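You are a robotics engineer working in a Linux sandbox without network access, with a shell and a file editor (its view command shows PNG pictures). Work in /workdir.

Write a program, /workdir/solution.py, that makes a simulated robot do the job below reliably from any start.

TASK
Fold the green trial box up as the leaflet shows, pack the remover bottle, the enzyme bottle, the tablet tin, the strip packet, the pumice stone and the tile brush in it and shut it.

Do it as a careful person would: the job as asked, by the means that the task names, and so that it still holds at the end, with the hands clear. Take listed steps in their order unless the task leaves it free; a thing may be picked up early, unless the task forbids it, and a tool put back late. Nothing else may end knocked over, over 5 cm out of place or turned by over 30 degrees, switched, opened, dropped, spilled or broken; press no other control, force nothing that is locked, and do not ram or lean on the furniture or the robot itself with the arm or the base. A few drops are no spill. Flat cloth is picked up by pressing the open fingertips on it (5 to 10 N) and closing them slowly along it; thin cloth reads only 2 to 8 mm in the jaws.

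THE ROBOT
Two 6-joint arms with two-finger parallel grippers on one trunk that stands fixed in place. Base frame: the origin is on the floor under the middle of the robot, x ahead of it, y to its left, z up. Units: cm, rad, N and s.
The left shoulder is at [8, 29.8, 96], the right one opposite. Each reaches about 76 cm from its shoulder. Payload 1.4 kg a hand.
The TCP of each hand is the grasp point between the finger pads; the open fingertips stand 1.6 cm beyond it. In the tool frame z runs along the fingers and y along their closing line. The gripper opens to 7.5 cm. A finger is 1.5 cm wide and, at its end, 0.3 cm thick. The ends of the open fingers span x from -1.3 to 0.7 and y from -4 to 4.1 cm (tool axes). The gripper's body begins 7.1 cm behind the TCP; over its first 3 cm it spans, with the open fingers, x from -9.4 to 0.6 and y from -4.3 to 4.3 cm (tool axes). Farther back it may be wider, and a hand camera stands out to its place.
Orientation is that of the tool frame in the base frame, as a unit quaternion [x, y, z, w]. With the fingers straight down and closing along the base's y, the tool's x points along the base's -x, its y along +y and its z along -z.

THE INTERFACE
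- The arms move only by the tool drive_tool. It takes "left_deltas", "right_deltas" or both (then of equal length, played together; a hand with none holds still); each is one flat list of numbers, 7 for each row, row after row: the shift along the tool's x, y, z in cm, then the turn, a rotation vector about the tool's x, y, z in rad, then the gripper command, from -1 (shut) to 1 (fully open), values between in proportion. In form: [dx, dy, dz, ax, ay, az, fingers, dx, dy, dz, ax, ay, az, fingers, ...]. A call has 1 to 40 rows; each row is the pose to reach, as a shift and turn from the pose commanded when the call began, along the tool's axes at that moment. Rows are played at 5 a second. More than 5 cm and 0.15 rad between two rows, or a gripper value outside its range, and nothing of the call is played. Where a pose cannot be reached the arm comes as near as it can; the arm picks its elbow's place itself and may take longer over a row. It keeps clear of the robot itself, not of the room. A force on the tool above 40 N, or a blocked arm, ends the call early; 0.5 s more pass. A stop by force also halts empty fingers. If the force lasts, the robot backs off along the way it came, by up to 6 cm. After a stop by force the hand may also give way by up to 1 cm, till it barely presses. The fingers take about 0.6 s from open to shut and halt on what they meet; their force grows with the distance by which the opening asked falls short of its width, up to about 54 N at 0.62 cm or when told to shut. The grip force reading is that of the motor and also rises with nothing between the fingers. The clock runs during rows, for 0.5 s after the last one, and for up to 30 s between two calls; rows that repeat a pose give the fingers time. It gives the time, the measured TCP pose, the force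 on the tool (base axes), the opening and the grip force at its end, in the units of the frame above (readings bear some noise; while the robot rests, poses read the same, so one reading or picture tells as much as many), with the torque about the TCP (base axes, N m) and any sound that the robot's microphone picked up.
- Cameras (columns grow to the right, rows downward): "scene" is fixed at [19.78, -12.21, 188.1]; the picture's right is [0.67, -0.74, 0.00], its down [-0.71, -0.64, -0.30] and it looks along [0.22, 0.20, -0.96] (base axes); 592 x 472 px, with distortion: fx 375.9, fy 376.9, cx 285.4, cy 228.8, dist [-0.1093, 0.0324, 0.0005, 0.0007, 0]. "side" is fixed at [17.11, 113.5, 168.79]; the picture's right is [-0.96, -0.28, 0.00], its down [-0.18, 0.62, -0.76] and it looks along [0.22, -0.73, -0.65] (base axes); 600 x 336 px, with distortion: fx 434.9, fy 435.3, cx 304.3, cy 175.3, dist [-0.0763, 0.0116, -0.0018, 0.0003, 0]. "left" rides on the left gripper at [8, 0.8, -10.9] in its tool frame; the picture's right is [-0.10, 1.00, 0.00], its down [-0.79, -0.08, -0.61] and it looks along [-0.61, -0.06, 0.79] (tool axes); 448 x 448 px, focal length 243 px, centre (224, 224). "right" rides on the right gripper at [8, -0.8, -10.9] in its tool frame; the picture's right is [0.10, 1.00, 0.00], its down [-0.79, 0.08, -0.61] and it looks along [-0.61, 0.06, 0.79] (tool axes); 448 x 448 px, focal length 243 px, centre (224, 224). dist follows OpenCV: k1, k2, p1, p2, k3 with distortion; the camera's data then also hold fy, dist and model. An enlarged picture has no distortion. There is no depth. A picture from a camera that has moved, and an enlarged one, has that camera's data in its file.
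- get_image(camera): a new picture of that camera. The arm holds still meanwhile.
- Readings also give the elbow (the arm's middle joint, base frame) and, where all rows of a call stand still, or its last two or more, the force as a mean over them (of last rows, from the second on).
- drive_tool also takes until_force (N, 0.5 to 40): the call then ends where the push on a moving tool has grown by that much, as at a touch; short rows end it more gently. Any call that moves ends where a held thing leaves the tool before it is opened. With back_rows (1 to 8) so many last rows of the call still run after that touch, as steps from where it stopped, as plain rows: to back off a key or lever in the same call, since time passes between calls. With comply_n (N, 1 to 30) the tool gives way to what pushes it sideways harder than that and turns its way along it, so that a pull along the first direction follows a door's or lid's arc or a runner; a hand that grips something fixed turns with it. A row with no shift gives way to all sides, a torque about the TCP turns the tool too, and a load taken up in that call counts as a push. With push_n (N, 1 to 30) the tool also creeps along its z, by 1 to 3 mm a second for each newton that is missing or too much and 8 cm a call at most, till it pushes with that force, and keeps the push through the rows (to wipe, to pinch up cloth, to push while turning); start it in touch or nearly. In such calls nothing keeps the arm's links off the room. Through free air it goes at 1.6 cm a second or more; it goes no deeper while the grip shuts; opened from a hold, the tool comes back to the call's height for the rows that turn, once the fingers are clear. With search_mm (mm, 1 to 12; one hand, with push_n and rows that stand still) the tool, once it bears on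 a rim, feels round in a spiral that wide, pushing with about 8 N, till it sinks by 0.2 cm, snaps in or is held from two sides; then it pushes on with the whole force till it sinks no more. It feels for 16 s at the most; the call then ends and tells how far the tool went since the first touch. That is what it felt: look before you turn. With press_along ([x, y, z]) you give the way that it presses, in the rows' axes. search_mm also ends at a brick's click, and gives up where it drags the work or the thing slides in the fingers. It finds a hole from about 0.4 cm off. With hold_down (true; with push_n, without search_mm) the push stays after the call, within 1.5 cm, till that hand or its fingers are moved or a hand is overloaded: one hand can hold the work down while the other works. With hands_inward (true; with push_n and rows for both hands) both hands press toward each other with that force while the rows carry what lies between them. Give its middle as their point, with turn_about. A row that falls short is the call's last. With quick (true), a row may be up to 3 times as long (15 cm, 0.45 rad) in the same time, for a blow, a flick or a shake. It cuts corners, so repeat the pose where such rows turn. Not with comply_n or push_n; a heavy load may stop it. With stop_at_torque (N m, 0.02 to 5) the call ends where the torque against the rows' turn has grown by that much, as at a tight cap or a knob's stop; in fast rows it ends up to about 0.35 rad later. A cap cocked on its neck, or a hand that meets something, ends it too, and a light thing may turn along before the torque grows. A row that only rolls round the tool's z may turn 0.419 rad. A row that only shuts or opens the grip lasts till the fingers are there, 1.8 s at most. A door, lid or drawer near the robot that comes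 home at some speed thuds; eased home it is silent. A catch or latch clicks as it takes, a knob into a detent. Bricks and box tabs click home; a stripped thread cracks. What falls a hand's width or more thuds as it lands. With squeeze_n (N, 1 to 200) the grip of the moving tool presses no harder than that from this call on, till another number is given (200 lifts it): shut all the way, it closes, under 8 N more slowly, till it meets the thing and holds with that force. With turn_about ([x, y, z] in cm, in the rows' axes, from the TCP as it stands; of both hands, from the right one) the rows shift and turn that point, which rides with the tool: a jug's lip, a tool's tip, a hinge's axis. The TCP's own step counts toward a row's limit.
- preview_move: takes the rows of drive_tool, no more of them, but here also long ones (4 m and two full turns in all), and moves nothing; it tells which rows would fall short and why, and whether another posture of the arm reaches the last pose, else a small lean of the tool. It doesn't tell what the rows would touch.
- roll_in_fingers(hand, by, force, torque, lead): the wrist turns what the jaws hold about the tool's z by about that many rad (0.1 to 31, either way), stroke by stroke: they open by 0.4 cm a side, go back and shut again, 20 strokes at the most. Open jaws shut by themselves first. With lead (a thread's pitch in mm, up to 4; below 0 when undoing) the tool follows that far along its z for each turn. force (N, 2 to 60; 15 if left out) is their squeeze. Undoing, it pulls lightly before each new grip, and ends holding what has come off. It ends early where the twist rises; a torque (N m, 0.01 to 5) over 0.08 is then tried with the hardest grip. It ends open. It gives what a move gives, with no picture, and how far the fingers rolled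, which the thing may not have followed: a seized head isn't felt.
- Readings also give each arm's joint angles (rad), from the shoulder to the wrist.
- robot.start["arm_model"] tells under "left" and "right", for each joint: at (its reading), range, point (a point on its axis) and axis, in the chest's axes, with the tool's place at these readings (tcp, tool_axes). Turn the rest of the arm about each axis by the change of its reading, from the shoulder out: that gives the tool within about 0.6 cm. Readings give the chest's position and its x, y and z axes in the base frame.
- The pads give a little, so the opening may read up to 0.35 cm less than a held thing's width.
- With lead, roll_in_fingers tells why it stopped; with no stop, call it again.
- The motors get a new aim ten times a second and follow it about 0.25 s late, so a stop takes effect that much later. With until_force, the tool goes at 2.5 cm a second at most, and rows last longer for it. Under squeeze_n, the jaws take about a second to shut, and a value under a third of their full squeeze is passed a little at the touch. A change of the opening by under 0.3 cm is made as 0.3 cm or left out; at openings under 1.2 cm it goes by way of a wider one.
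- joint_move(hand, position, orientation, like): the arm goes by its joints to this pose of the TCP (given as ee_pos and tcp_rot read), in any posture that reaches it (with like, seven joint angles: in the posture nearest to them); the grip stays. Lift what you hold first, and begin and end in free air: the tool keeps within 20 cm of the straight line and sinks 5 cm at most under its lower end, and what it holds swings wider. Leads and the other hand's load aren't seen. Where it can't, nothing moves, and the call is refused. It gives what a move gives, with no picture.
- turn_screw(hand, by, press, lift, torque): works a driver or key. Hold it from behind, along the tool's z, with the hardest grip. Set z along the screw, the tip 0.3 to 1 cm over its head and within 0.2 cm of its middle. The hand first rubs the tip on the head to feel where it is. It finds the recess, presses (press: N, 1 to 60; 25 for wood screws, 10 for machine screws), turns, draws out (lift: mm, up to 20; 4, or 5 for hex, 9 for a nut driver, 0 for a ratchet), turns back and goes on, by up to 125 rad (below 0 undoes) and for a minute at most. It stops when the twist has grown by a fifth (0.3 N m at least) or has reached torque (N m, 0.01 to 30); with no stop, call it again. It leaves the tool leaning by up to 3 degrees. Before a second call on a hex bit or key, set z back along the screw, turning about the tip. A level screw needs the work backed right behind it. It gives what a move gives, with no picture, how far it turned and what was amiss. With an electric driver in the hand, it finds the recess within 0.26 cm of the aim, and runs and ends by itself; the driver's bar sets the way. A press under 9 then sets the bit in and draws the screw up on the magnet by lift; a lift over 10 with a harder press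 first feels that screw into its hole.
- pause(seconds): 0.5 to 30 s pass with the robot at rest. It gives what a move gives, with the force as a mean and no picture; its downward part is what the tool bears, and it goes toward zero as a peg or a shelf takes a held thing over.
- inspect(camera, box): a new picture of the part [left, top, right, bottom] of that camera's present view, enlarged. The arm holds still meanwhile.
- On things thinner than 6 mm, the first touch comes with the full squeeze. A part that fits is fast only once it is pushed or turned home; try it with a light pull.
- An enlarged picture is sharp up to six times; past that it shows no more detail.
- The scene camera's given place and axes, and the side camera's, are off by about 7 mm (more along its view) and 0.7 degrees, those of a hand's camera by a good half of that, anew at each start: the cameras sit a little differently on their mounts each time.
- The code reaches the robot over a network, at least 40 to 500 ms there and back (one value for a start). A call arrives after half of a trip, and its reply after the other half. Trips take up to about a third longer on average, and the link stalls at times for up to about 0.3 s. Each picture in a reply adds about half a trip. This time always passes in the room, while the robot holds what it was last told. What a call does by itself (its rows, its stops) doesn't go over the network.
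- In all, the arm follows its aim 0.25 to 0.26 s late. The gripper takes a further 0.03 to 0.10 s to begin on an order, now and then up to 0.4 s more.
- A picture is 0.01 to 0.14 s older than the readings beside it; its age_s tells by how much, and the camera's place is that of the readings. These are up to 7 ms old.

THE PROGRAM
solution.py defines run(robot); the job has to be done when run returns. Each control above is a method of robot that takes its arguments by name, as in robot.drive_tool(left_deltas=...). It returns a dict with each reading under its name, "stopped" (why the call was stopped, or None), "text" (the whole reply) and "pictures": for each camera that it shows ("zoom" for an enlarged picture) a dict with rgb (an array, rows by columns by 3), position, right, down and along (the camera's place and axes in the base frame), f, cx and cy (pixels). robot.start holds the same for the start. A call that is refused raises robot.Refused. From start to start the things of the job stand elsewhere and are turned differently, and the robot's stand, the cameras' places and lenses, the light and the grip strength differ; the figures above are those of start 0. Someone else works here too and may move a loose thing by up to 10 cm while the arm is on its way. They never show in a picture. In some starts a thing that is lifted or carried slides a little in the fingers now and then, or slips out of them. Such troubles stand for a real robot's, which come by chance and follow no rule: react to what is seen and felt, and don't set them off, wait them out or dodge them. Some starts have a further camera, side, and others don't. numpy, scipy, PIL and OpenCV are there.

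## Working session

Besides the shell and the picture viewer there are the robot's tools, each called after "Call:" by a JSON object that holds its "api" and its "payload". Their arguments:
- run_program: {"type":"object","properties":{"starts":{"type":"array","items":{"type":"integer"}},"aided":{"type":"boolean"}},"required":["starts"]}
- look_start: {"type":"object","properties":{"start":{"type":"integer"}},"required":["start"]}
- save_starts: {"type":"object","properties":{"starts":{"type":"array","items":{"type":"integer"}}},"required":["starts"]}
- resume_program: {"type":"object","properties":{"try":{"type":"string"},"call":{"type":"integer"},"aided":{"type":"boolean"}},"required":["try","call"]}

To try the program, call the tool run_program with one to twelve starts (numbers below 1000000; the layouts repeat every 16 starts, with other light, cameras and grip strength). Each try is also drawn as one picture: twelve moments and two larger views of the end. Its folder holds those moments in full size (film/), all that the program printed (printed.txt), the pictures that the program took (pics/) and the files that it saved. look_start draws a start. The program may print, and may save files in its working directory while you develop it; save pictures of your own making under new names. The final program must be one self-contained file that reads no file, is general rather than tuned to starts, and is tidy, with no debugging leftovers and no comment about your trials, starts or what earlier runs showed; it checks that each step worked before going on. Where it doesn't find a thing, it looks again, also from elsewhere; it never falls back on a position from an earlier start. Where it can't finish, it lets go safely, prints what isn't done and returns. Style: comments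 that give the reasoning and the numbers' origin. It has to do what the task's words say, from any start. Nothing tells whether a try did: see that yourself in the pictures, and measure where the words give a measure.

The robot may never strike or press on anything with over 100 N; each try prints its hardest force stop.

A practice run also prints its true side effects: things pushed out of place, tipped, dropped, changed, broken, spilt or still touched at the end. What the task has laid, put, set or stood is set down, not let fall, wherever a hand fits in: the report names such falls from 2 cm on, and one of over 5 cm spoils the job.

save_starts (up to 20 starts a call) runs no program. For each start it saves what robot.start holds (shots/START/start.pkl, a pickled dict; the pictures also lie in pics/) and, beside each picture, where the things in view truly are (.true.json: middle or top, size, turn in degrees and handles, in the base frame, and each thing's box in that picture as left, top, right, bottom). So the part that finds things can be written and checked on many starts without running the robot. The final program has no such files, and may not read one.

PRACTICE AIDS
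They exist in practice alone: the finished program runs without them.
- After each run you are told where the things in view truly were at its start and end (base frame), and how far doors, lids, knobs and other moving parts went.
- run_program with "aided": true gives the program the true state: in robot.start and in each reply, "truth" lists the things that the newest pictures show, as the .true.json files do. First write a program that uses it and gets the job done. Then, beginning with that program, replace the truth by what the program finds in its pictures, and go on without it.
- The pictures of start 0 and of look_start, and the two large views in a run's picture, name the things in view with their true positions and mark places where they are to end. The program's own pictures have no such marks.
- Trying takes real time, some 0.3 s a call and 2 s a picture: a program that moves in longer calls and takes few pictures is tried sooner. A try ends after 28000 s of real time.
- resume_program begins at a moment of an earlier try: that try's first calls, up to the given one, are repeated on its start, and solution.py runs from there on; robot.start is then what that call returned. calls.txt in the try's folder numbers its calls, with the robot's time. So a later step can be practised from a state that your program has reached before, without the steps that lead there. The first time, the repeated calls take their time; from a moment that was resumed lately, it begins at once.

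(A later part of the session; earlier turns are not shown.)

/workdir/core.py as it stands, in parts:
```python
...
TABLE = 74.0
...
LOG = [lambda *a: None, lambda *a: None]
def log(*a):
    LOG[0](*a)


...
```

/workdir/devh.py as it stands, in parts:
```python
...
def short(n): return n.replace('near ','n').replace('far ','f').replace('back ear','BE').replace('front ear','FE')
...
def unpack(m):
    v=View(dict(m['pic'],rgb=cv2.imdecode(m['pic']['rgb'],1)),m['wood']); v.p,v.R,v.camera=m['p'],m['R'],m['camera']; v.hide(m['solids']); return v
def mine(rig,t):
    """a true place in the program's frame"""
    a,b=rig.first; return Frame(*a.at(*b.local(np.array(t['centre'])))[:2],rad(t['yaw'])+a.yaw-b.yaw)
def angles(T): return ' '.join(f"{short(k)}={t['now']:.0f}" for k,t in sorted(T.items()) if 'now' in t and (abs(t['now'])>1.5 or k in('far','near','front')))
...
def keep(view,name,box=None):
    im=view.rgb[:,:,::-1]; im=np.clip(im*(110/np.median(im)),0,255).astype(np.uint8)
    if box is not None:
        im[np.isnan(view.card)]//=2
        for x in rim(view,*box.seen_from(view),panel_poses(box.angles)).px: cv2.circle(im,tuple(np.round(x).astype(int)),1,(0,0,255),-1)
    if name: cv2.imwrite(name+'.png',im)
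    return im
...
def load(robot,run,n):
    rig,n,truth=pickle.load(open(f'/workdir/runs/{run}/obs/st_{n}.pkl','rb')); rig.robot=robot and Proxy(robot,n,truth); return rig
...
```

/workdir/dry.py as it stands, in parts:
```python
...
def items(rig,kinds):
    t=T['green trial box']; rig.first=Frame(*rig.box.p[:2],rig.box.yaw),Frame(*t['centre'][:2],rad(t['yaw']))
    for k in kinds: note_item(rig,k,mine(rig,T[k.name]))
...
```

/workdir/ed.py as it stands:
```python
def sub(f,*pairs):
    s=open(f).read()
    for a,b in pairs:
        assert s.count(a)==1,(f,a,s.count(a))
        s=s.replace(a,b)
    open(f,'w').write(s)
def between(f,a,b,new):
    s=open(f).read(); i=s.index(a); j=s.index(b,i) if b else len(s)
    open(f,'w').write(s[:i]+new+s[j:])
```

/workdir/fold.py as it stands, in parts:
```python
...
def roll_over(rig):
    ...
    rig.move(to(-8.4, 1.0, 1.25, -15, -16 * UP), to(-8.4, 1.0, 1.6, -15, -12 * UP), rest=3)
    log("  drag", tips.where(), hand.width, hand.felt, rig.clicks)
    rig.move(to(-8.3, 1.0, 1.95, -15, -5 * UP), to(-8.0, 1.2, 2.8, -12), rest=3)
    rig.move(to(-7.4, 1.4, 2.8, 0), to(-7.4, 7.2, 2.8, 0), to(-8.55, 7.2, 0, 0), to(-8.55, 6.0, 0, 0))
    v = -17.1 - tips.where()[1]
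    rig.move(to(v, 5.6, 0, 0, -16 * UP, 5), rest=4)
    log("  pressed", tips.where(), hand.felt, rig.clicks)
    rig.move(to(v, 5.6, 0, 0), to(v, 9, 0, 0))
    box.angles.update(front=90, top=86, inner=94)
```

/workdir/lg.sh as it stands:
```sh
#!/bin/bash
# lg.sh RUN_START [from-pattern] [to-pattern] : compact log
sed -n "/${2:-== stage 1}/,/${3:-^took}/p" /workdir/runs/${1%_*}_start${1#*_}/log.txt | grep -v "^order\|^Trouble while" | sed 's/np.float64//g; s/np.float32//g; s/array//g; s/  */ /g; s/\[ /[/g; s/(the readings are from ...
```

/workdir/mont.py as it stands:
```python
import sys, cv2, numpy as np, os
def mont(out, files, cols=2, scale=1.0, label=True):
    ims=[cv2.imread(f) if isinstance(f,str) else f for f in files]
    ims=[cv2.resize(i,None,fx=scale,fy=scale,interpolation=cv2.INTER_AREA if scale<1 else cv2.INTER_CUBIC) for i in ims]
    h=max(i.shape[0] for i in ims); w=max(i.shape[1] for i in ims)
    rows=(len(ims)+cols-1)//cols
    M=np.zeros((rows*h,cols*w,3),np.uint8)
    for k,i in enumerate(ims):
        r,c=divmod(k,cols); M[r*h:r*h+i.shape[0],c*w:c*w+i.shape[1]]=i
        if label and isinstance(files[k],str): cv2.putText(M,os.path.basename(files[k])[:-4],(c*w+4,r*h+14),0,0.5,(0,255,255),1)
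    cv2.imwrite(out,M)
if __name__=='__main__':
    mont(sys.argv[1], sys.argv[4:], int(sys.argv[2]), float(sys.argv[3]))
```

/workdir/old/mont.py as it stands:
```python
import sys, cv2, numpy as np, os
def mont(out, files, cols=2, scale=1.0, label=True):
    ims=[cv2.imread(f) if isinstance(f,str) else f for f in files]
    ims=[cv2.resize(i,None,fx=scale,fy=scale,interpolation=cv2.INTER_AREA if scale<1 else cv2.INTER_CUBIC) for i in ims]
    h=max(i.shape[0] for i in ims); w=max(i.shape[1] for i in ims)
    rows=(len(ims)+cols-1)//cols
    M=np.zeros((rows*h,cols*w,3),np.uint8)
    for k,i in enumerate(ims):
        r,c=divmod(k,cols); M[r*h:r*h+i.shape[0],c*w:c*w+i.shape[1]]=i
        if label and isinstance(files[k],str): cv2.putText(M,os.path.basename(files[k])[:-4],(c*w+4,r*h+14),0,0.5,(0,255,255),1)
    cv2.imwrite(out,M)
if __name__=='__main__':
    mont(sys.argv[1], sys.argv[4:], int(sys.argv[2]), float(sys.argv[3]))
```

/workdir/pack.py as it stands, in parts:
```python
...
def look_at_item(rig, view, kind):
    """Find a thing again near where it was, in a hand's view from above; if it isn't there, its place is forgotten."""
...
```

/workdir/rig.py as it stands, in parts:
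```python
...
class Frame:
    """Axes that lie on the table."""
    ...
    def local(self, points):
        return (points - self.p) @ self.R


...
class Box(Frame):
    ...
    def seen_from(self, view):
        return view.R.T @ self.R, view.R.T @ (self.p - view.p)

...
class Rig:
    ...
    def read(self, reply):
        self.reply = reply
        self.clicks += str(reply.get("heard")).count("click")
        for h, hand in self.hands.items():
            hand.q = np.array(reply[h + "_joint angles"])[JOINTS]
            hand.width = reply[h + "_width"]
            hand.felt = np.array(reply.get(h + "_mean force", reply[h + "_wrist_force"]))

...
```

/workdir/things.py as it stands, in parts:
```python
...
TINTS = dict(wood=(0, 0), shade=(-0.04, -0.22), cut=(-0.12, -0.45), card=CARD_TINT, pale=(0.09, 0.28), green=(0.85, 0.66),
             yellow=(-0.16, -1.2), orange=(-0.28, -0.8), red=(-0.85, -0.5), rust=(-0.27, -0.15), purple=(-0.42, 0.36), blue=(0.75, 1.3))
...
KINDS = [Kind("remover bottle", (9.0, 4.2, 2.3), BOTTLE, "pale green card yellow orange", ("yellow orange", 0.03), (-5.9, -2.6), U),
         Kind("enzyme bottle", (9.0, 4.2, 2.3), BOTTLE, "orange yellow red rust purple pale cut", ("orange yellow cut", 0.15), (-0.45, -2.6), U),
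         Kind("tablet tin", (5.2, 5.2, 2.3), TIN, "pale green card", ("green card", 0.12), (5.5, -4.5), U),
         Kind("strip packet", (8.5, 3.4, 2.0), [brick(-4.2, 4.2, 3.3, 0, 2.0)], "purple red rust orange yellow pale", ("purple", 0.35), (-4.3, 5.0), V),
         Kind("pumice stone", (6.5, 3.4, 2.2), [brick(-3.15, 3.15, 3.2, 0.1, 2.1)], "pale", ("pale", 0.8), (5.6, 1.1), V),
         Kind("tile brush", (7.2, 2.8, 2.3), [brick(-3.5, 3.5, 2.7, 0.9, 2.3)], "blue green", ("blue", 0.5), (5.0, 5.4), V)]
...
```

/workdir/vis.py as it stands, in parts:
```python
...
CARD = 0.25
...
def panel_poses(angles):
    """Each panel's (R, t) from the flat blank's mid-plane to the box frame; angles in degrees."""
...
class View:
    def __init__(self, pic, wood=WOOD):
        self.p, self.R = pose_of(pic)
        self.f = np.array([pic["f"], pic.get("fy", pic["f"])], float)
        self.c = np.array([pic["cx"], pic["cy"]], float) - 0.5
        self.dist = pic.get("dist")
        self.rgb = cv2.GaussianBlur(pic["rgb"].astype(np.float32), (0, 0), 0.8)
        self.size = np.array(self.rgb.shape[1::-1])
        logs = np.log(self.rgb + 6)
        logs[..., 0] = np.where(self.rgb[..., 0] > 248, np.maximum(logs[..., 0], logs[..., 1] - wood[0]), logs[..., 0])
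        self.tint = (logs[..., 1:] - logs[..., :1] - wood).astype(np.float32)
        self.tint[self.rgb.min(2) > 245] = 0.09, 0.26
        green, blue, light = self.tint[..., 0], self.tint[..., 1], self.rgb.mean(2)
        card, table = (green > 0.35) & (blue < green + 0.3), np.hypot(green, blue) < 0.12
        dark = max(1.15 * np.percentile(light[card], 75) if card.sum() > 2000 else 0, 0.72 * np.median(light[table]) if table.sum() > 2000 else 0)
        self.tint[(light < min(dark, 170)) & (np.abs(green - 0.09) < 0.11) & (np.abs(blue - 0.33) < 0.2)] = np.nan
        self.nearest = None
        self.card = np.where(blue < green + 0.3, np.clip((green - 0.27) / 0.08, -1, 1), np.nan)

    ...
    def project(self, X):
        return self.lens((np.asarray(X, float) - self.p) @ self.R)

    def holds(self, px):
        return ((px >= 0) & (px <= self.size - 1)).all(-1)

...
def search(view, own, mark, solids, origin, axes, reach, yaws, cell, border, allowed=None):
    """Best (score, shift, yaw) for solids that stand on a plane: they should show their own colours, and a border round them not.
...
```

```bash
cd /workdir && ./lg.sh 062_2 "STEP fold the far" | grep -v "observe\|down\|\] pried" | head -24 | cut -c1-150; echo; ./lg.sh 062_6 "STEP put the pumice" | head -22 | cut -c1-150
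```

```text
STEP fold the far @97 t273 13:52
PLAN raise the far side -4.1 2.1
side right [10.15 -7. 0. ] [-0.21 -0.74 -0.64] [-0.23 0.67 -0.71]
 hold left [-2. 6. 0.] [0.15 0.65 0.03] [-5.25 0.18 23.2 ]
 [102 t293] est [30.23 -0.89] 11.8 {} err [-0.1 -0.03 0.06] TRUE far=0 front=-0 near=0
 pried 114 1.88 [1.83 0.56 -0.63]
 pried 65 1.15 [6.77 0.47 0.46]
 pried 86 3.77 [6.63 1.45 -6.34]
TROUBLE the card's edge slips off the finger
 [119 t352] est [30.06 -1.09] 10.3 {'far': 35, 'fBE': 1, 'fFE': -1} err [-0.07 -0.03 -0.46] TRUE 
STEP fold the far @119 t352 13:56
PLAN raise the far side -4.1 2.2
side left [10.15 3.5 0. ] [-0.21 0.74 -0.64] [-0.23 -0.67 -0.71]
 hold right [-2. -6. 0.] [-0.06 -0.48 0.13] [-5.9 -4.09 26.89]
 [124 t370] est [30.14 -1.1 ] 10.4 {} err [0.01 -0.06 -0.34] TRUE far=35 front=0 near=0
 pried 83 3.99 [5.12 -0.13 -7.01]
 pried 103 4.05 [4.8 -0.2 -7.04]
 pried 126 3.93 [4.28 0.33 -6.3 ]
TROUBLE the card's edge slips off the finger
 [143 t433] est [29.09 -0.25] 16.5 {'far': 36, 'fBE': 5, 'fFE': -1} err [-0.04 -0. -0.3 ] TRUE 
STEP fold the far @143 t433 13:59
PLAN raise the far side -4.4 1.7
side left [10.15 3.5 0. ] [-0.21 0.74 -0.64] [-0.23 -0.67 -0.71]
 hold right [-2. -6. 0.] [-0.2 -0.5 0.14] [-6.17 -3.64 25.21]

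STEP put the pumice stone aside @74 t184 13:48
aside pumice stone [37.13 37.26] [38. 45.]
PLAN take the pumice stone 0.0 6.1
grasp left [0. 0. -1.] [0. 0. 0.7]
 item pumice stone 0.0 [-0.02 0.03] 0
 [77] item err [0.12 0.05] 0 z 75.1 tilt 0 in box [16.89 35.54]
 item pumice stone 0.01 [-2.1 -12.43] -128
 [77] item err [2.17 12.51] 52 z 75.1 tilt 0 in box [16.89 35.54]
 seen scene pumice stone 0.95 [37.16 37.3 ] -40
PLAN take the pumice stone 0.0 6.1
grasp left [0. 0. -1.] [0. 0. 0.7]
 item pumice stone 0.0 [-0.09 0.09] -7
 [81] item err [0.2 -0.07] -7 z 75.1 tilt 0 in box [16.89 35.54]
 item pumice stone 0.01 [-1.91 -12.01] -135
 [81] item err [1.98 12.04] 45 z 75.1 tilt 0 in box [16.89 35.54]
 seen scene pumice stone 0.95 [37.14 37.3 ] -40
PLAN take the pumice stone 0.0 6.1
grasp left [0. 0. -1.] [0. 0. 0.7]
 item pumice stone 0.0 [-0.02 0.03] 0
 [85] item err [0.14 0.02] 0 z 75.1 tilt 0 in box [16.89 35.54]
 item pumice stone 0.02 [-2.16 -12.49] -112
 [85] item err [2.23 12.53] 68 z 75.1 tilt 0 in box [16.89 35.54]
```

```bash
cd /workdir && for s in 13 3 7 8; do echo "== $s"; ./lg.sh 062_$s "== stage 7" | grep -a "STEP\|item\|seen\|TROU\|took\| set" | cut -c1-110 | awk '/TROUBLE/{print; exit} {print}' | tail -22 | awk 'NR<=8 || NR>19'; done
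```

```text
== 13
 item strip packet 0.33 [0.3 -0.15] 179
 [421] item err [-0.15 0.09] 0 z 75.3 tilt 0 in box [-4.31 5.19]
 item pumice stone 0.96 [0.28 -0.2 ] 0
 [421] item err [-0.15 0.17] -1 z 75.4 tilt 0 in box [5.35 1.2 ]
 item tile brush 0.91 [0.25 -0.3 ] -2
 [421] item err [-0.27 0.15] 0 z 75.4 tilt 0 in box [4.98 5.52]
STEP pack the strip packet @421 t1001 14:25
 seen scene strip packet 0 [47. 30.] 0
 seen right strip packet 0 [58. -20.] 0
 seen right strip packet 0 [58. -45.] 0
TROUBLE the strip packet isn't to be found
== 3
 item strip packet 0.42 [3.8 -8.65] -90
 [442] item err [4.14 -8.59] -89 z 75.3 tilt 0 in box [-4.39 5.11]
 item pumice stone 0.93 [0.7 -0.4] -1
 [442] item err [-0.15 0.29] -2 z 75.4 tilt 0 in box [4.96 1.14]
 item tile brush 0.84 [0.05 -0.05] 0
 [442] item err [0.31 -0.35] -1 z 75.4 tilt 0 in box [4.71 6.06]
STEP pack the strip packet @442 t1014 14:25
 seen scene strip packet 0 [47. 30.] 0
 seen right strip packet 0 [58. -20.] 0
 seen right strip packet 0 [58. -45.] 0
TROUBLE the strip packet isn't to be found
== 7
 item strip packet 0.49 [4. -7.6] -92
 [445] item err [-4.1 7.57] 88 z 75.3 tilt 0 in box [-4.55 5.17]
 item pumice stone 0.97 [0.27 -0.06] 0
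 [445] item err [0.02 -0.04] -1 z 75.4 tilt 0 in box [5.17 1.31]
 item tile brush 0.94 [-0.2 0.2] 3
 [445] item err [0.05 -0.04] 0 z 75.4 tilt 0 in box [4.75 5.73]
STEP pack the strip packet @445 t1105 14:25
 seen scene strip packet 0 [47. 30.] 0
 seen right strip packet 0 [58. -20.] 0
 seen right strip packet 0 [58. -45.] 0
TROUBLE the strip packet isn't to be found
== 8
 item enzyme bottle 0.66 [-0.68 0.06] -1
 [547] item err [0.09 0.26] 1 z 75.4 tilt 0 in box [-0.8 -2.63]
 took 4.15 [-0.03 -0.01 -0.14] [-0.1 0.11 -0. ]
 set 4.15 [0.07 -0.17 -0.18] [-0.06 0.11 -0. ] [-0.28 -0.93 5.18]
 item enzyme bottle 0.65 [0.13 0.02] 0
 [557] item err [0.22 0.17] 0 z 75.4 tilt 0 in box [-0.59 -2.51]
STEP pack the strip packet @559 t1354 14:36
 seen scene strip packet 0 [47. 30.] 0
 seen right strip packet 0 [58. -20.] 0
 seen right strip packet 0 [58. -45.] 0
TROUBLE the strip packet isn't to be found
```

```bash
cd /workdir && cat > /tmp/iv.py <<'E'
import sys,os; os.chdir('/tmp'); sys.path.insert(0,'/workdir')
from devh import *
ims=[]
for a in sys.argv[1:]:
    run,n=a.split(':'); r,s=run.split('_')
    d=pickle.load(open(f'/workdir/runs/{r}_start{s}/obs/{int(n):03d}_item.pkl','rb')); v=unpack(d['views'][0])
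    raw=v.rgb[:,:,::-1].astype(np.uint8); m=raw.copy(); m[np.isnan(v.tint[...,0])]=(255,0,255)
    ims.append(np.vstack([raw,m]))
cv2.imwrite('/workdir/v/iv.png',cv2.resize(np.hstack(ims),None,fx=0.8,fy=0.8,interpolation=cv2.INTER_AREA))
E
python3 /tmp/iv.py 062_6:77 062_13:421 062_3:442
```

```text
(no output)
```

View /workdir/v/iv.png

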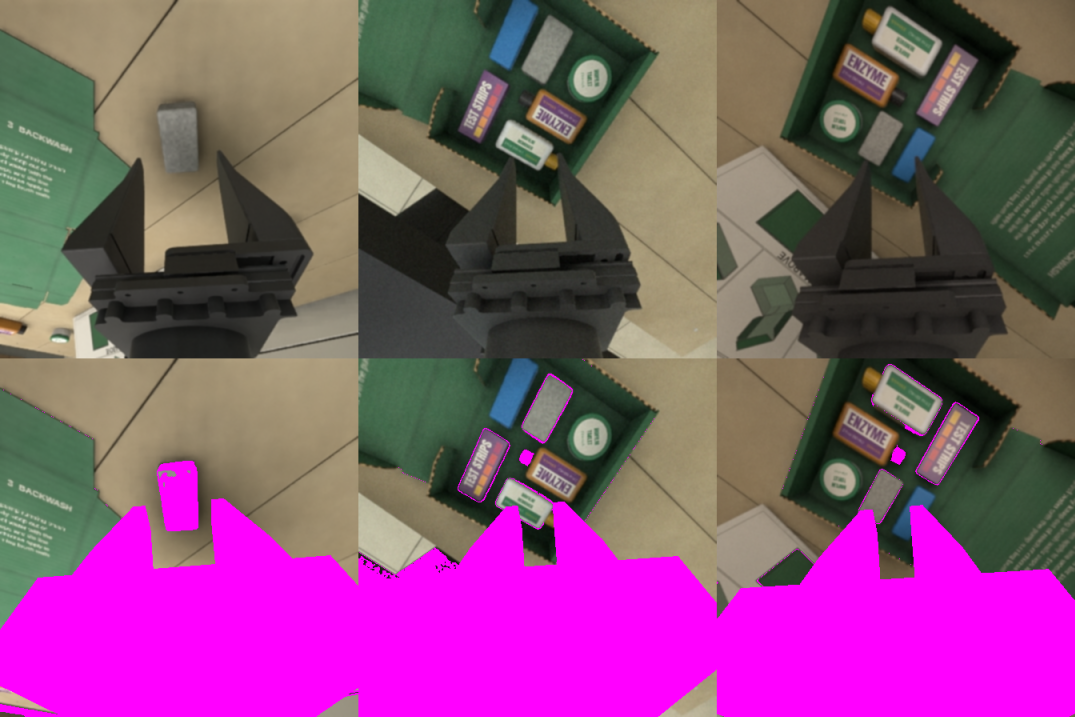

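```bash
cd /workdir
python3 - <<'E'
from ed import *
sub('vis.py',("""        dark = max(1.15 * np.percentile(light[card], 75) if card.sum() > 2000 else 0, 0.72 * np.median(light[table]) if table.sum() > 2000 else 0)
        self.tint[(light < min(dark, 170)) & ""","""        dark = max(1.15 * np.percentile(light[card], 75) if card.sum() > 2000 else 0, 0.72 * np.median(light[table]) if table.sum() > 2000 else 0)
        self.tint[(light < min(dark, 170) * (0.5 if self.p[2] < TABLE + 70 else 1)) & """))
E
cat > /tmp/ev.py <<'E'
import sys,os,glob; os.chdir('/tmp'); sys.path.insert(0,'/workdir')
from devh import *
import things
from multiprocessing import Pool
def one(s):
    rows=[]; D=f'/workdir/runs/062_start{s}/obs/'
    sts=sorted((int(f.split('_')[-1][:-4]),f) for f in glob.glob(D+'st_*'))
    for f in sorted(glob.glob(D+'*_item.pkl')):
        n=int(os.path.basename(f)[:3]); rig=pickle.load(open([g for k,g in sts if k<=n][-1],'rb'))[0]
        d=pickle.load(open(f,'rb')); nin=sum(k.name in d['truth'] and d['truth'][k.name]['centre'][2]>75.25 for k in KINDS)
        for k in KINDS:
            t=d['truth'].get(k.name)
            if not t or not(k.name==d['kind'] or nin>=5 and t['centre'][2]>75.25): continue
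            v=unpack(d['views'][0]); true=mine(rig,t); true.p[2]=t['centre'][2]-k.size[2]/2; true.p[2]=TABLE+(CARD if true.p[2]>74.15 else 0)
            if not v.holds(v.project(true.p)): continue
            rig.items[k.name]=Frame(*(true.p[:2]+[.5,.3]),true.yaw+.05); rig.items[k.name].p[2]=true.p[2]; rig.obstacles[k.name]=0
            out=[]; core.LOG[0]=lambda *a: out.append(a); core.LOG[1]=lambda *a: out.append(a)
            look_at_item(rig,v,k); found=out[1][3]
            px=v.project(np.array([true.at(a*k.size[0]*.3,b*k.size[1]*.35,k.size[2]) for a in np.linspace(-1,1,15) for b in np.linspace(-1,1,9)])); px=px[v.holds(px)].round().astype(int)
            ok=~np.isnan(v.tint[px[:,1],px[:,0],0]); cl=np.bincount(v.nearest[px[ok,1],px[ok,0]],minlength=len(TINTS))/max(ok.sum(),1)
            rows.append((k.name,s,n,true.p[2]>TABLE,out[0][2],np.linalg.norm(true.local(found.p)[:2]),ok.mean(),cl))
    return rows
if __name__=='__main__':
    R=sum(Pool(2).map(one,[10,0,6,11,13,4,1,2,3,5,7,8]),[])
    for k in KINDS:
        for inside in (0,1):
            r=sorted([x for x in R if x[0]==k.name and x[3]==inside and x[6]>.4],key=lambda x:x[4])
            print(k.name[:7],inside,len(r),'scores',[x[4] for x in r[:4]],np.median([x[4] for x in r]).round(2),'err max %.2f'%max(x[5] for x in r),'worst',r[0][1:3],{n:round(c,2) for n,c in zip(TINTS,r[0][7]) if c>.04})
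E
python3 /tmp/ev.py 2>&1 | sed 's/np.float[0-9]*//g; s/[()]//g'
```

```text
remover 0 19 scores [0.89, 0.91, 0.91, 0.92] 0.92 err max 0.54 worst 2, 73 {'wood': 0.06, 'card': 0.36, 'pale': 0.54}
remover 1 19 scores [0.14, 0.19, 0.57, 0.62] 0.64 err max 1.69 worst 8, 547 {'card': 0.09, 'pale': 0.7, 'green': 0.2}
enzyme  0 17 scores [0.85, 0.86, 0.86, 0.86] 0.87 err max 0.83 worst 8, 471 {'cut': 0.19, 'pale': 0.35, 'orange': 0.07, 'rust': 0.12, 'purple': 0.25}
enzyme  1 32 scores [0.37, 0.5, 0.54, 0.6] 0.69 err max 1.07 worst 1, 482 {'wood': 0.2, 'shade': 0.14, 'pale': 0.19, 'orange': 0.12, 'rust': 0.08, 'purple': 0.25}
tablet  0 24 scores [0.93, 0.93, 0.93, 0.93] 0.94 err max 1.22 worst 4, 91 {'card': 0.15, 'pale': 0.8, 'green': 0.05}
tablet  1 35 scores [0.45, 0.58, 0.58, 0.59] 0.74 err max 1.13 worst 0, 442 {'card': 0.34, 'pale': 0.65}
strip p 0 8 scores [0.88, 0.9, 0.92, 0.92] 0.92 err max 0.65 worst 1, 436 {'pale': 0.42, 'yellow': 0.07, 'orange': 0.04, 'red': 0.13, 'rust': 0.08, 'purple': 0.24}
strip p 1 19 scores [0.04, 0.31, 0.34, 0.38] 0.81 err max 0.75 worst 3, 442 {'wood': 0.07, 'pale': 0.67, 'rust': 0.22}
pumice  0 20 scores [0.93, 0.94, 0.95, 0.95] 0.96 err max 0.80 worst 1, 451 {'pale': 1.0}
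pumice  1 26 scores [0.77, 0.79, 0.81, 0.82] 0.88 err max 1.11 worst 3, 442 {'pale': 1.0}
tile br 0 15 scores [0.84, 0.84, 0.84, 0.85] 0.87 err max 0.81 worst 13, 393 {'blue': 1.0}
tile br 1 17 scores [0.8, 0.82, 0.82, 0.83] 0.85 err max 0.52 worst 13, 417 {'blue': 1.0}
```

```bash
cd /workdir && cat > ov.py <<'E'
"""ov.py RUN_START:N ... : saved observations with the estimate (red) and the truth (cyan)"""
import sys,os; os.chdir('/tmp'); sys.path.insert(0,'/workdir')
from devh import *
ims=[]
for a in sys.argv[1:]:
    run,n=a.split(':'); r,s=run.split('_')
    d=pickle.load(open(f'/workdir/runs/{r}_start{s}/obs/{int(n):03d}.pkl','rb')); b=Box(*d['box'],d['angles'])
    print(a,{short(k):round(x) for k,x in d['angles'].items()},'TRUE',angles(d['truth']))
    for m in d['views']:
        v=unpack(m); im=keep(v,None,b)
        if d['true']:
            t=Box(*d['true'],{**d['angles'],**{k:x['now'] for k,x in d['truth'].items() if 'now' in x}})
            for x in rim(v,*t.seen_from(v),panel_poses(t.angles)).px: cv2.circle(im,tuple(np.round(x).astype(int)),1,(255,255,0),-1)
        k=520/max(im.shape[:2]); im=cv2.resize(im,None,fx=k,fy=k,interpolation=cv2.INTER_AREA); c=np.zeros((520,520,3),np.uint8); c[:im.shape[0],:im.shape[1]]=im[:520,:520]
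        cv2.putText(c,a,(3,14),0,.5,(255,255,255)); ims.append(c)
while len(ims)%3: ims.append(0*ims[0])
cv2.imwrite('/workdir/v/ov.png',np.vstack([np.hstack(ims[i:i+3]) for i in range(0,len(ims),3)]))
E
python3 ov.py 062_0:215 062_7:285 062_4:162 | cut -c1-260; for x in 0:215 7:285 4:162; do grep -a -B1 "\[${x#*:} t" runs/062_start${x%:*}/log.txt | head -1 | cut -c1-150; done
```

```text
062_0:215 {'base': 0, 'near': 92, 'nBE': -38, 'nFE': -38, 'far': 93, 'fBE': -34, 'fFE': -34} TRUE far=93 fBE=-33 fFE=-36 front=-0 nFE=-38
062_7:285 {'far': 88, 'fBE': 87, 'fFE': 82, 'base': 0, 'near': 88, 'nBE': 81, 'nFE': 87, 'front': 48} TRUE far=85 fBE=86 front=48 near=88 nBE=81
062_4:162 {'far': 81, 'fBE': -9, 'fFE': -9, 'base': 0, 'near': -9, 'nBE': 1, 'nFE': 0} TRUE 
  observe 0 ['scene', 'left'] 146 [0.89 0.84] [0.08 0.14] [] [ 0.53 -0.13] 1.3
  observe 0 ['scene', 'right'] 277 [0.88 0.92] [0.09 0.08] [78.09] [0.35 0.04] 0.7
  observe 0 ['scene'] 202 [0.94] [0.11 0.13] [2.02 3.45 5.57] [-0.34 -0.03] -0.2
```

View /workdir/v/ov.png

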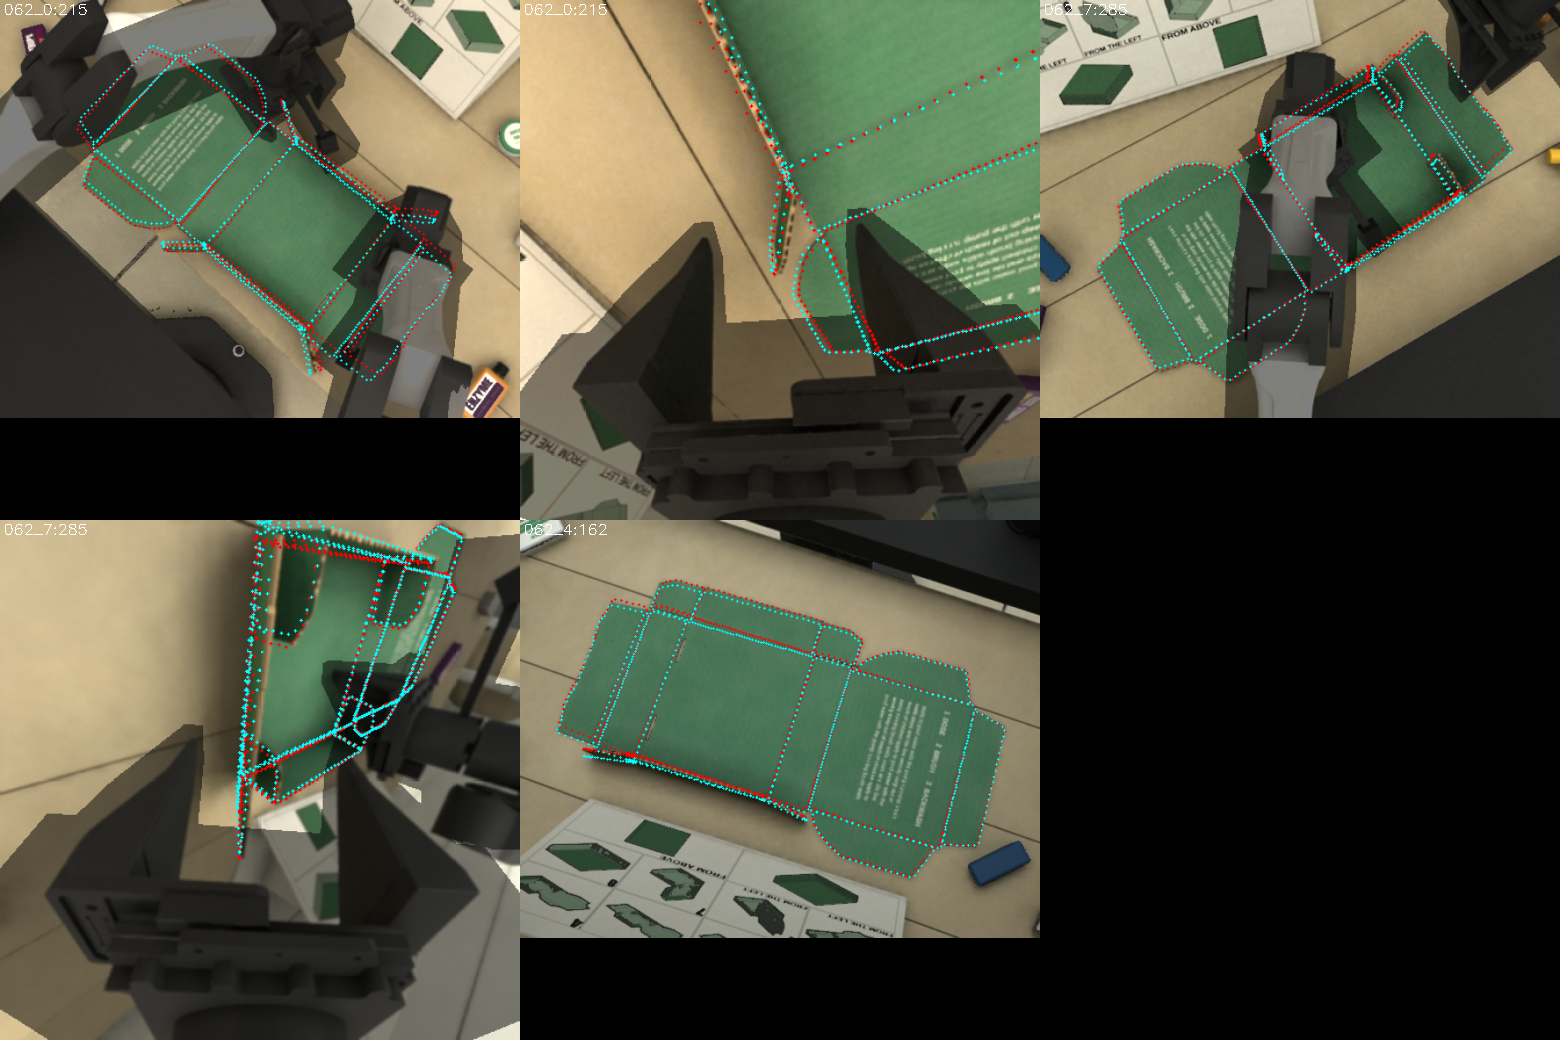

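```bash
cd /workdir && python3 - <<'E'
import re,glob
for s in [10,0,11,13,4,1,3,7,8]:
    L=open(f'runs/062_start{s}/log.txt').read().splitlines(); o=[]; res=[]
    for i,l in enumerate(L):
        if l.startswith('side'): o=[]; nm='far' if '-10.15' not in l else 'near'; hand=l.split()[1][0]
        if l.startswith('  overbent'): o.append('%s:%s'%tuple(l.split()[1:3]))
        if '] overbent' in l:
            T=dict(re.findall(r'(\w+)=(-?\d+)',l)); later=' '.join(x.split('TRUE')[-1] for x in L[i+1:i+25] if 'TRUE' in x); R=re.findall(r'(\w+)=(-?\d+)',later)
            g=lambda k:next((v for n,v in R if n==k),'?')
            res.append(f"{nm}/{hand} {','.join(o)} held={T.get(nm)} rest={g(nm)} ears={g(nm[0]+'BE')},{g(nm[0]+'FE')}")
    print(s,' | '.join(res))
E
./lg.sh 062_1 "STEP fold the near " | grep -a -B4 -A1 "^STOP" | cut -c1-140 | head -24;  ./lg.sh 062_8 | grep -a -B5 "^STOP stopped\|TROUBLE the finger has" | cut -c1-140; ./lg.sh 062_0 | grep -a -B5 "TROUBLE the left" | cut -c1-140
```

```text
10 far/r 12:147 held=145 rest=86 ears=-10,-10
0 near/l 12:146 held=158 rest=94 ears=-38,-38 | far/l 12:181 held=0 rest=0 ears=?,? | far/l 12:144,15:153 held=156 rest=93 ears=-33,-36
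11 
13 near/l 12:144,15:150 held=159 rest=95 ears=-41,-41 | far/l 12:143,15:153 held=157 rest=93 ears=-33,-36
4 far/r 12:145 held=144 rest=86 ears=-9,-9
1 near/r 12:143,15:148 held=156 rest=92 ears=-32,-32 | far/l 12:146 held=145 rest=86 ears=-10,-10
3 far/l 12:149 held=149 rest=88 ears=-17,-17 | near/r 12:146 held=157 rest=93 ears=-36,-34
7 far/l 12:149 held=146 rest=86 ears=-11,-11 | near/r 12:145 held=149 rest=88 ears=-17,-17
8 near/r 12:146 held=157 rest=93 ears=-36,-34 | far/l 12:148 held=142 rest=85 ears=-5,-6
PLAN fold the near back ear -2.7 1.8
ear near back ear [0.36 0.79 -0.5 ] [-0.06 -0.51 -0.86] [(0.07), 0, 0]
 observe 0 ['scene', 'left'] 209 [0.95 0.8 ] [0.09 0.09] [] [-0.43 -0.07] -0.5
 [216 t548] est [40.35 0.66] 4.7 {} err [0.08 -0.06 -0.18] TRUE fFE=-10 front=-0 near=90 nBE=-32 nFE=-32
STOP stopped in row 8 (left hand): the force on the tool passed its limit at 41 N  [] [('left', ([-1.2, 2. , 10.5]), (13.6), (3.6)), ('right
TROUBLE stopped in row 8 (left hand): the force on the tool passed its limit at 41 N 
--
PLAN roll the inner wall over -2.6 1.0
 hold left [0. 7.5 0. ] [-0.77 0.4 -0.2 ] [-1.95 1.26 21.01]
 observe 0 ['scene', 'right'] 225 [0.97 0.94] [0.08 0.07] [] [0.01 -0.01] -0.0
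 [324 t823] est [40.62 0.6 ] 5.0 {} err [0.25 -0.03 0.15] TRUE far=82 fBE=86 front=48 near=88 nBE=83
STOP stopped in row 39 (right hand): the held thing left the tool [] [('left', ([-2.51, 2.38, 22.73]), (4.4), (3.0)), ('right', ([-1.96, -4.
 # 326 ['heard:click, click']
 hold left [6. -2. 0.] [-0.78 0.43 -0.49] [5.39 3.85 20.69]
 observe 0 ['scene', 'right'] 219 [1. 0.99] [0.08 0.1 ] [] [-0.13 -0.02] 0.8
 [148 t371] est [43.13 7.09] 25.9 {} err [-0.13 -0.06 0.91] TRUE far=0 front=0 near=1
 down [-0.44 -0.11 -0.29] level 0.0
 down [-0.1 0.19 0.02] level -0.29
STOP stopped in row 27 (right hand): the arm was blocked (hand on something outside) [] [('left', ([6.09, 3.69, 21.46]), (8.6), (3.8)), ('ri
--
STEP fold the near back ear @256 t625 14:08
PLAN fold the near back ear -2.7 1.8
ear near back ear [0.36 0.79 -0.5 ] [-0.06 -0.51 -0.86] [(0.07), 0, 0]
 observe 0 ['scene', 'left'] 224 [0.98 0.76] [0.06 0.11] [] [-0.16 0.12] -0.3
 [259 t635] est [39.21 -0.01] 4.0 {} err [0.1 -0.2 0.99] TRUE fFE=-5 front=-0 near=90 nBE=-36 nFE=-34
TROUBLE the finger has landed on the near back ear
side left [10.15 7. 0. ] [-0.21 0.74 -0.64] [-0.23 -0.67 -0.71]
 hold right [-2. -2. 0.] [0.11 -0.47 0.1 ] [-5.29 -2.54 23.48]
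 observe 0 ['scene', 'left'] 171 [0.97 0.99] [0.07 0.14] [] [0.32 0.05] 0.5
 [153 t416] VISBAD ['pose'] [37.86 -0.52] 3.4 {} err [0.38 -0.29 1.69] TRUE far=0 front=0 near=90 nFE=-38
 down [-0.46 0.2 -0.08] level 0.0
TROUBLE the left arm can't reach [53.9 7.1 75.9]
```

```bash
cd /workdir && python3 ov.py 062_8:259 062_1:216 | cut -c1-200; ./lg.sh 062_1 "\[216 " | grep -v observe | sed -n 4,12p | cut -c1-150;  ./lg.sh 062_8 "\[259 " | grep -v observe | sed -n 3,10p | cut -c1-150; python3 - <<'E'
import cv2
im=cv2.imread('/workdir/v/ov.png'); import numpy as np
cv2.imwrite('/workdir/v/ov.png',np.hstack([im[:520,520:1040],im[520:,:520]]))
E
```

```text
062_8:259 {'base': 0, 'near': 93, 'nBE': 6, 'nFE': -32, 'far': 86, 'fBE': 84, 'fFE': 2} TRUE fFE=-5 front=-0 near=90 nBE=-36 nFE=-34
062_1:216 {'base': 0, 'near': 93, 'nBE': 3, 'nFE': -32, 'far': 86, 'fBE': 84, 'fFE': -6} TRUE fFE=-10 front=-0 near=90 nBE=-32 nFE=-32
realign [1. 10. 4. -5. 10. 3.]
realign [-3. -14. -3. 0. -3. -5.]
 [225 t570] est [39.98 0.73] 4.0 {'nBE': -30} err [-0.28 0.04 -0.8 ] TRUE 
STEP fold the near back ear @225 t570 14:07
PLAN fold the near back ear -2.8 1.7
 hold right [0. -14. 0.] [-0.32 -0.18 0.19] [0.16 -0.42 15.92]
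ear near back ear [0.36 0.79 -0.5 ] [-0.06 -0.51 -0.86] [(0.07), 0, 0]
 [230 t586] est [40.14 0.66] 4.2 {} err [-0.13 -0.04 -0.63] TRUE fFE=-10 front=-0 near=81 nBE=-29 nFE=-32
 at [-0.6 0.4 -0.1] [-1.07 1.67 1.27]
 [265 t654] est [39.17 0.03] 3.9 {'nBE': -35} err [0.07 -0.15 0.89] TRUE nFE=-34
STEP fold the near back ear @265 t654 14:09
PLAN fold the near back ear -2.8 1.8
 hold right [0. -14. 0.] [-0.12 -0.06 -0.17] [0.67 -0.21 14.94]
ear near back ear [0.36 0.79 -0.5 ] [-0.06 -0.51 -0.86] [(0.07), 0, 0]
 [270 t669] est [39.12 0.04] 3.8 {} err [0.02 -0.14 0.85] TRUE fFE=-5 front=-0 near=82 nBE=-32 nFE=-34
 at [-0.64 0.09 -0.14] [-1.01 1.75 0.99]
 [273] held: fBE=84 fFE=-5 front=-0 near=85 nBE=149
```

View /workdir/v/ov.png

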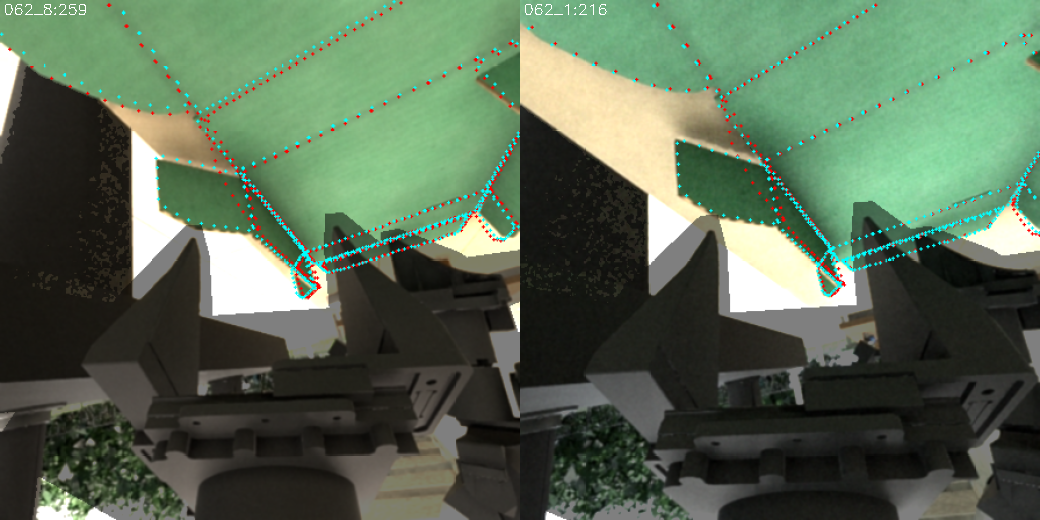

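```bash
cd /workdir && for s in 0 1; do echo "== $s"; ./lg.sh 062_$s "== stage 8" | grep -v "observe" | sed 's/[fn][BF]E=[-0-9]* *//g; s/far=[0-9]* //; s/near=[0-9]* //; s/front=90 //; s/inner=[0-9]* //; s/top=[0-9]*//' | cut -c1-125 | head -42; done; python3 mont.py v/m.png 2 0.9 $(ls runs/062_start0/film/* | tail -2) $(ls runs/062_start1/film/* | tail -2); ls runs/062_start0/film/ | tail -3
```

```text
== 0
STEP == stage 8 @550 t1496 14:38
STEP shut the lid @550 t1496 14:38
PLAN lift the lid -0.3 1.4
PLAN tuck the flap in 0.0 2.4
 [554 t1509] est [39.41 -1.71] 10.2 {} err [0.07 -0.04 0.44] TRUE 
 down [-1.52 0.75 2.73] [-0.32 -0.24 -0.11]
 [559] shut: back=90 flap=66 lid=55 nwing=87 
 backed [0.05 -0.3 0.3 ] [-0.35 -0. -0.45]
 [563] shut: back=90 flap=70 lid=64 
 folded [0. -0.08 -0.65] [-0.56 -0.25 -0.24] [2.44 -2.48 1.59] [-0.61 1.63 0.54]
 [565] shut: back=87 flap=102 lid=72 
 folded [0. 0.07 0.15] [-0.56 -0.25 -0.24] [0.24 -2.28 -0.06] [-0.56 2.72 0.89]
 [567] shut: back=87 flap=102 lid=70 
 entered [-0.13 -0.16 -0.49] [0.43 -2.29 1.04]
 [569] shut: back=87 flap=100 lid=85 
 free [0.11 -0.2 -0.44] [-1.07 -0.1 0.14]
 pressed [0.02 -0.13 -0.47] [1.05 -0.42 6.87]
 [572] shut: back=88 flap=85 lid=94 
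 [576 t1570] VISBAD ['pose'] [40.7 -3.8] 11.4 {'back': 89, 'lid': 101} err [0.91 -0.07 0.69] TRUE flap=85 lid=94 nwing=88 
STEP == end @577 t1576 14:40
DONE
took 3689 s, cpu 135 calls,real,robot: {'drive_tool': [338.0, 2786.0, 1552.0], 'get_image': [153.0, 313.0, 0.0], 'inspect': [
== 1
STEP == stage 8 @496 t1222 14:33
STEP shut the lid @496 t1222 14:33
PLAN lift the lid -0.3 1.4
PLAN tuck the flap in 0.0 2.3
 [500 t1235] est [41.16 -0.82] 11.1 {} err [0.21 0.04 0.28] TRUE 
 down [-1.97 1.02 3. ] [-0.42 -0.06 -0.3 ]
 [505] shut: back=90 flap=70 lid=59 nwing=87 
 backed [-0.13 0.02 -0.07] [-0.34 0.01 -0.42]
 [509] shut: back=90 flap=70 lid=64 
 folded [-0. -0.25 -0.42] [-0.01 -0.07 0.05] [2.44 -2.1 1. ] [-0.58 4.38 -0.74]
 [511] shut: back=90 flap=104 lid=68 
 folded [0. -0.18 0.1 ] [0.02 -0.08 0.06] [0.63 -3.47 0.13] [-0.43 4.67 -0.89]
 [513] shut: back=90 flap=108 lid=66 
 entered [-0.16 -0.08 -0.61] [0.98 -2.16 1.68]
 [515] shut: back=90 flap=112 lid=82 
 free [0.03 0.39 -0.15] [-1.95 0.57 1.09]
 pressed [-0.07 0.02 -0.35] [0.58 0.92 7.06]
 [518] shut: back=90 flap=88 lid=92 
 [522 t1291] est [41.7 -3.45] 12.1 {'back': 93, 'lid': 96} err [0.15 0.02 0.25] TRUE fwing=88 flap=88 lid=92 
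STEP == end @523 t1296 14:36
DONE
took 3541 s, cpu 183 calls,real,robot: {'drive_tool': [312.0, 2646.0, 1270.0], 'get_image': [134.0, 225.0, 0.0], 'inspect': [
09_1184s.png
10_1386s.png
11_1576s.png
```

```bash
cd /workdir && ls runs/062_start0/pics | tail -4; python3 mont.py v/m.png 2 1 $(ls runs/062_start0/pics/*zoom*.png | tail -1) $(ls runs/062_start1/pics/*zoom*.png | tail -1)
```

```text
631_zoom.json
631_zoom.png
632_right.json
632_right.png
```

View /workdir/v/m.png

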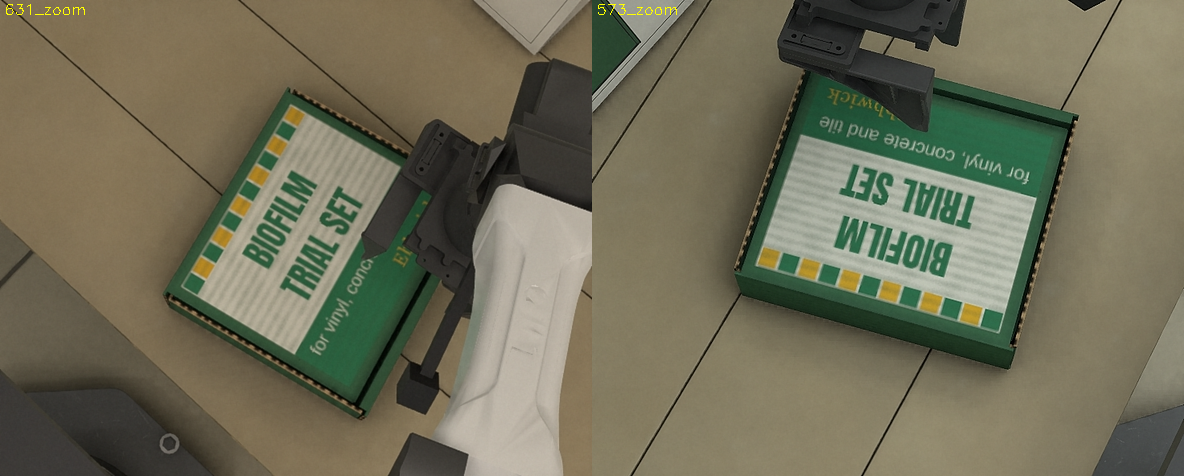

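```bash
cd /workdir && cat > /tmp/sc.py <<'E'
import sys,os,glob; os.chdir('/tmp'); sys.path.insert(0,'/workdir')
from devh import *
# all observations with free folds: estimate against the next truth of that fold
for s in [10,0,11,13,4,1,2,3,5,7,8]:
    L=open(f'/workdir/runs/062_start{s}/log.txt').read().splitlines(); out=[]
    for i,l in enumerate(L):
        m=re.match(r"  \[(\d+) t\d+\] .*?\{(.+)\}",l)
        if not m: continue
        est=eval('{'+m[2]+'}'); k,v=next(iter(est.items())); k=k.replace(' ','')
        t=next((int(x[1]) for y in L[i:i+9] for x in [re.search(r'\b'+k+r'=(-?\d+)',y.split('TRUE')[-1])] if x and 'TRUE' in y),None)
        if t is None or abs(t-v)>7: out.append(f"{m[1]}:{k} {v}/{t} {re.search(r'observe (.)',L[i-1])[1] if 'observe' in L[i-1] else ''}")
    print(s,' | '.join(o for o in out if 'None' not in o))
E
python3 /tmp/sc.py; python3 ov.py 062_0:158 062_1:386 | cut -c1-100;  grep -a -B3 "\[158 t" runs/062_start0/log.txt | cut -c1-150
```

```text
10 168:near -8/0 0 | 188:near -8/0 0
0 158:far 48/0 0
11 
13 264:front 99/90 0
4 162:near -9/0 0 | 180:near -10/0 0 | 198:near -10/0 0
1 365:fwing 99/84 0 | 386:flap 103/70 0
2 
3 212:nFE 96/84 0 | 336:flap 107/69 0
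5 118:near -8/0 0
7 
8 
062_0:158 {'base': 0, 'near': 92, 'nBE': -38, 'nFE': -38, 'far': 48, 'fBE': 0, 'fFE': 2} TRUE 
062_1:386 {'base': 0, 'near': 90, 'nBE': 87, 'nFE': 87, 'far': 90, 'fBE': 84, 'fFE': 85, 'front': 90
Trouble while trying to fold the far: the left arm can't reach [53.9  7.1 75.9]
TROUBLE the left arm can't reach [53.9  7.1 75.9]
  observe 0 ['scene'] 203 [0.83] [0.1  0.14] [5.76 2.14 4.29] [ 0.73 -0.27] 2.4
  [158 t435] VISBAD ['pose'] [38.2  -0.51] 4.1 {'far': 48, 'fBE': 0, 'fFE': 2} err [ 0.62 -0.29  2.35] TRUE 
```

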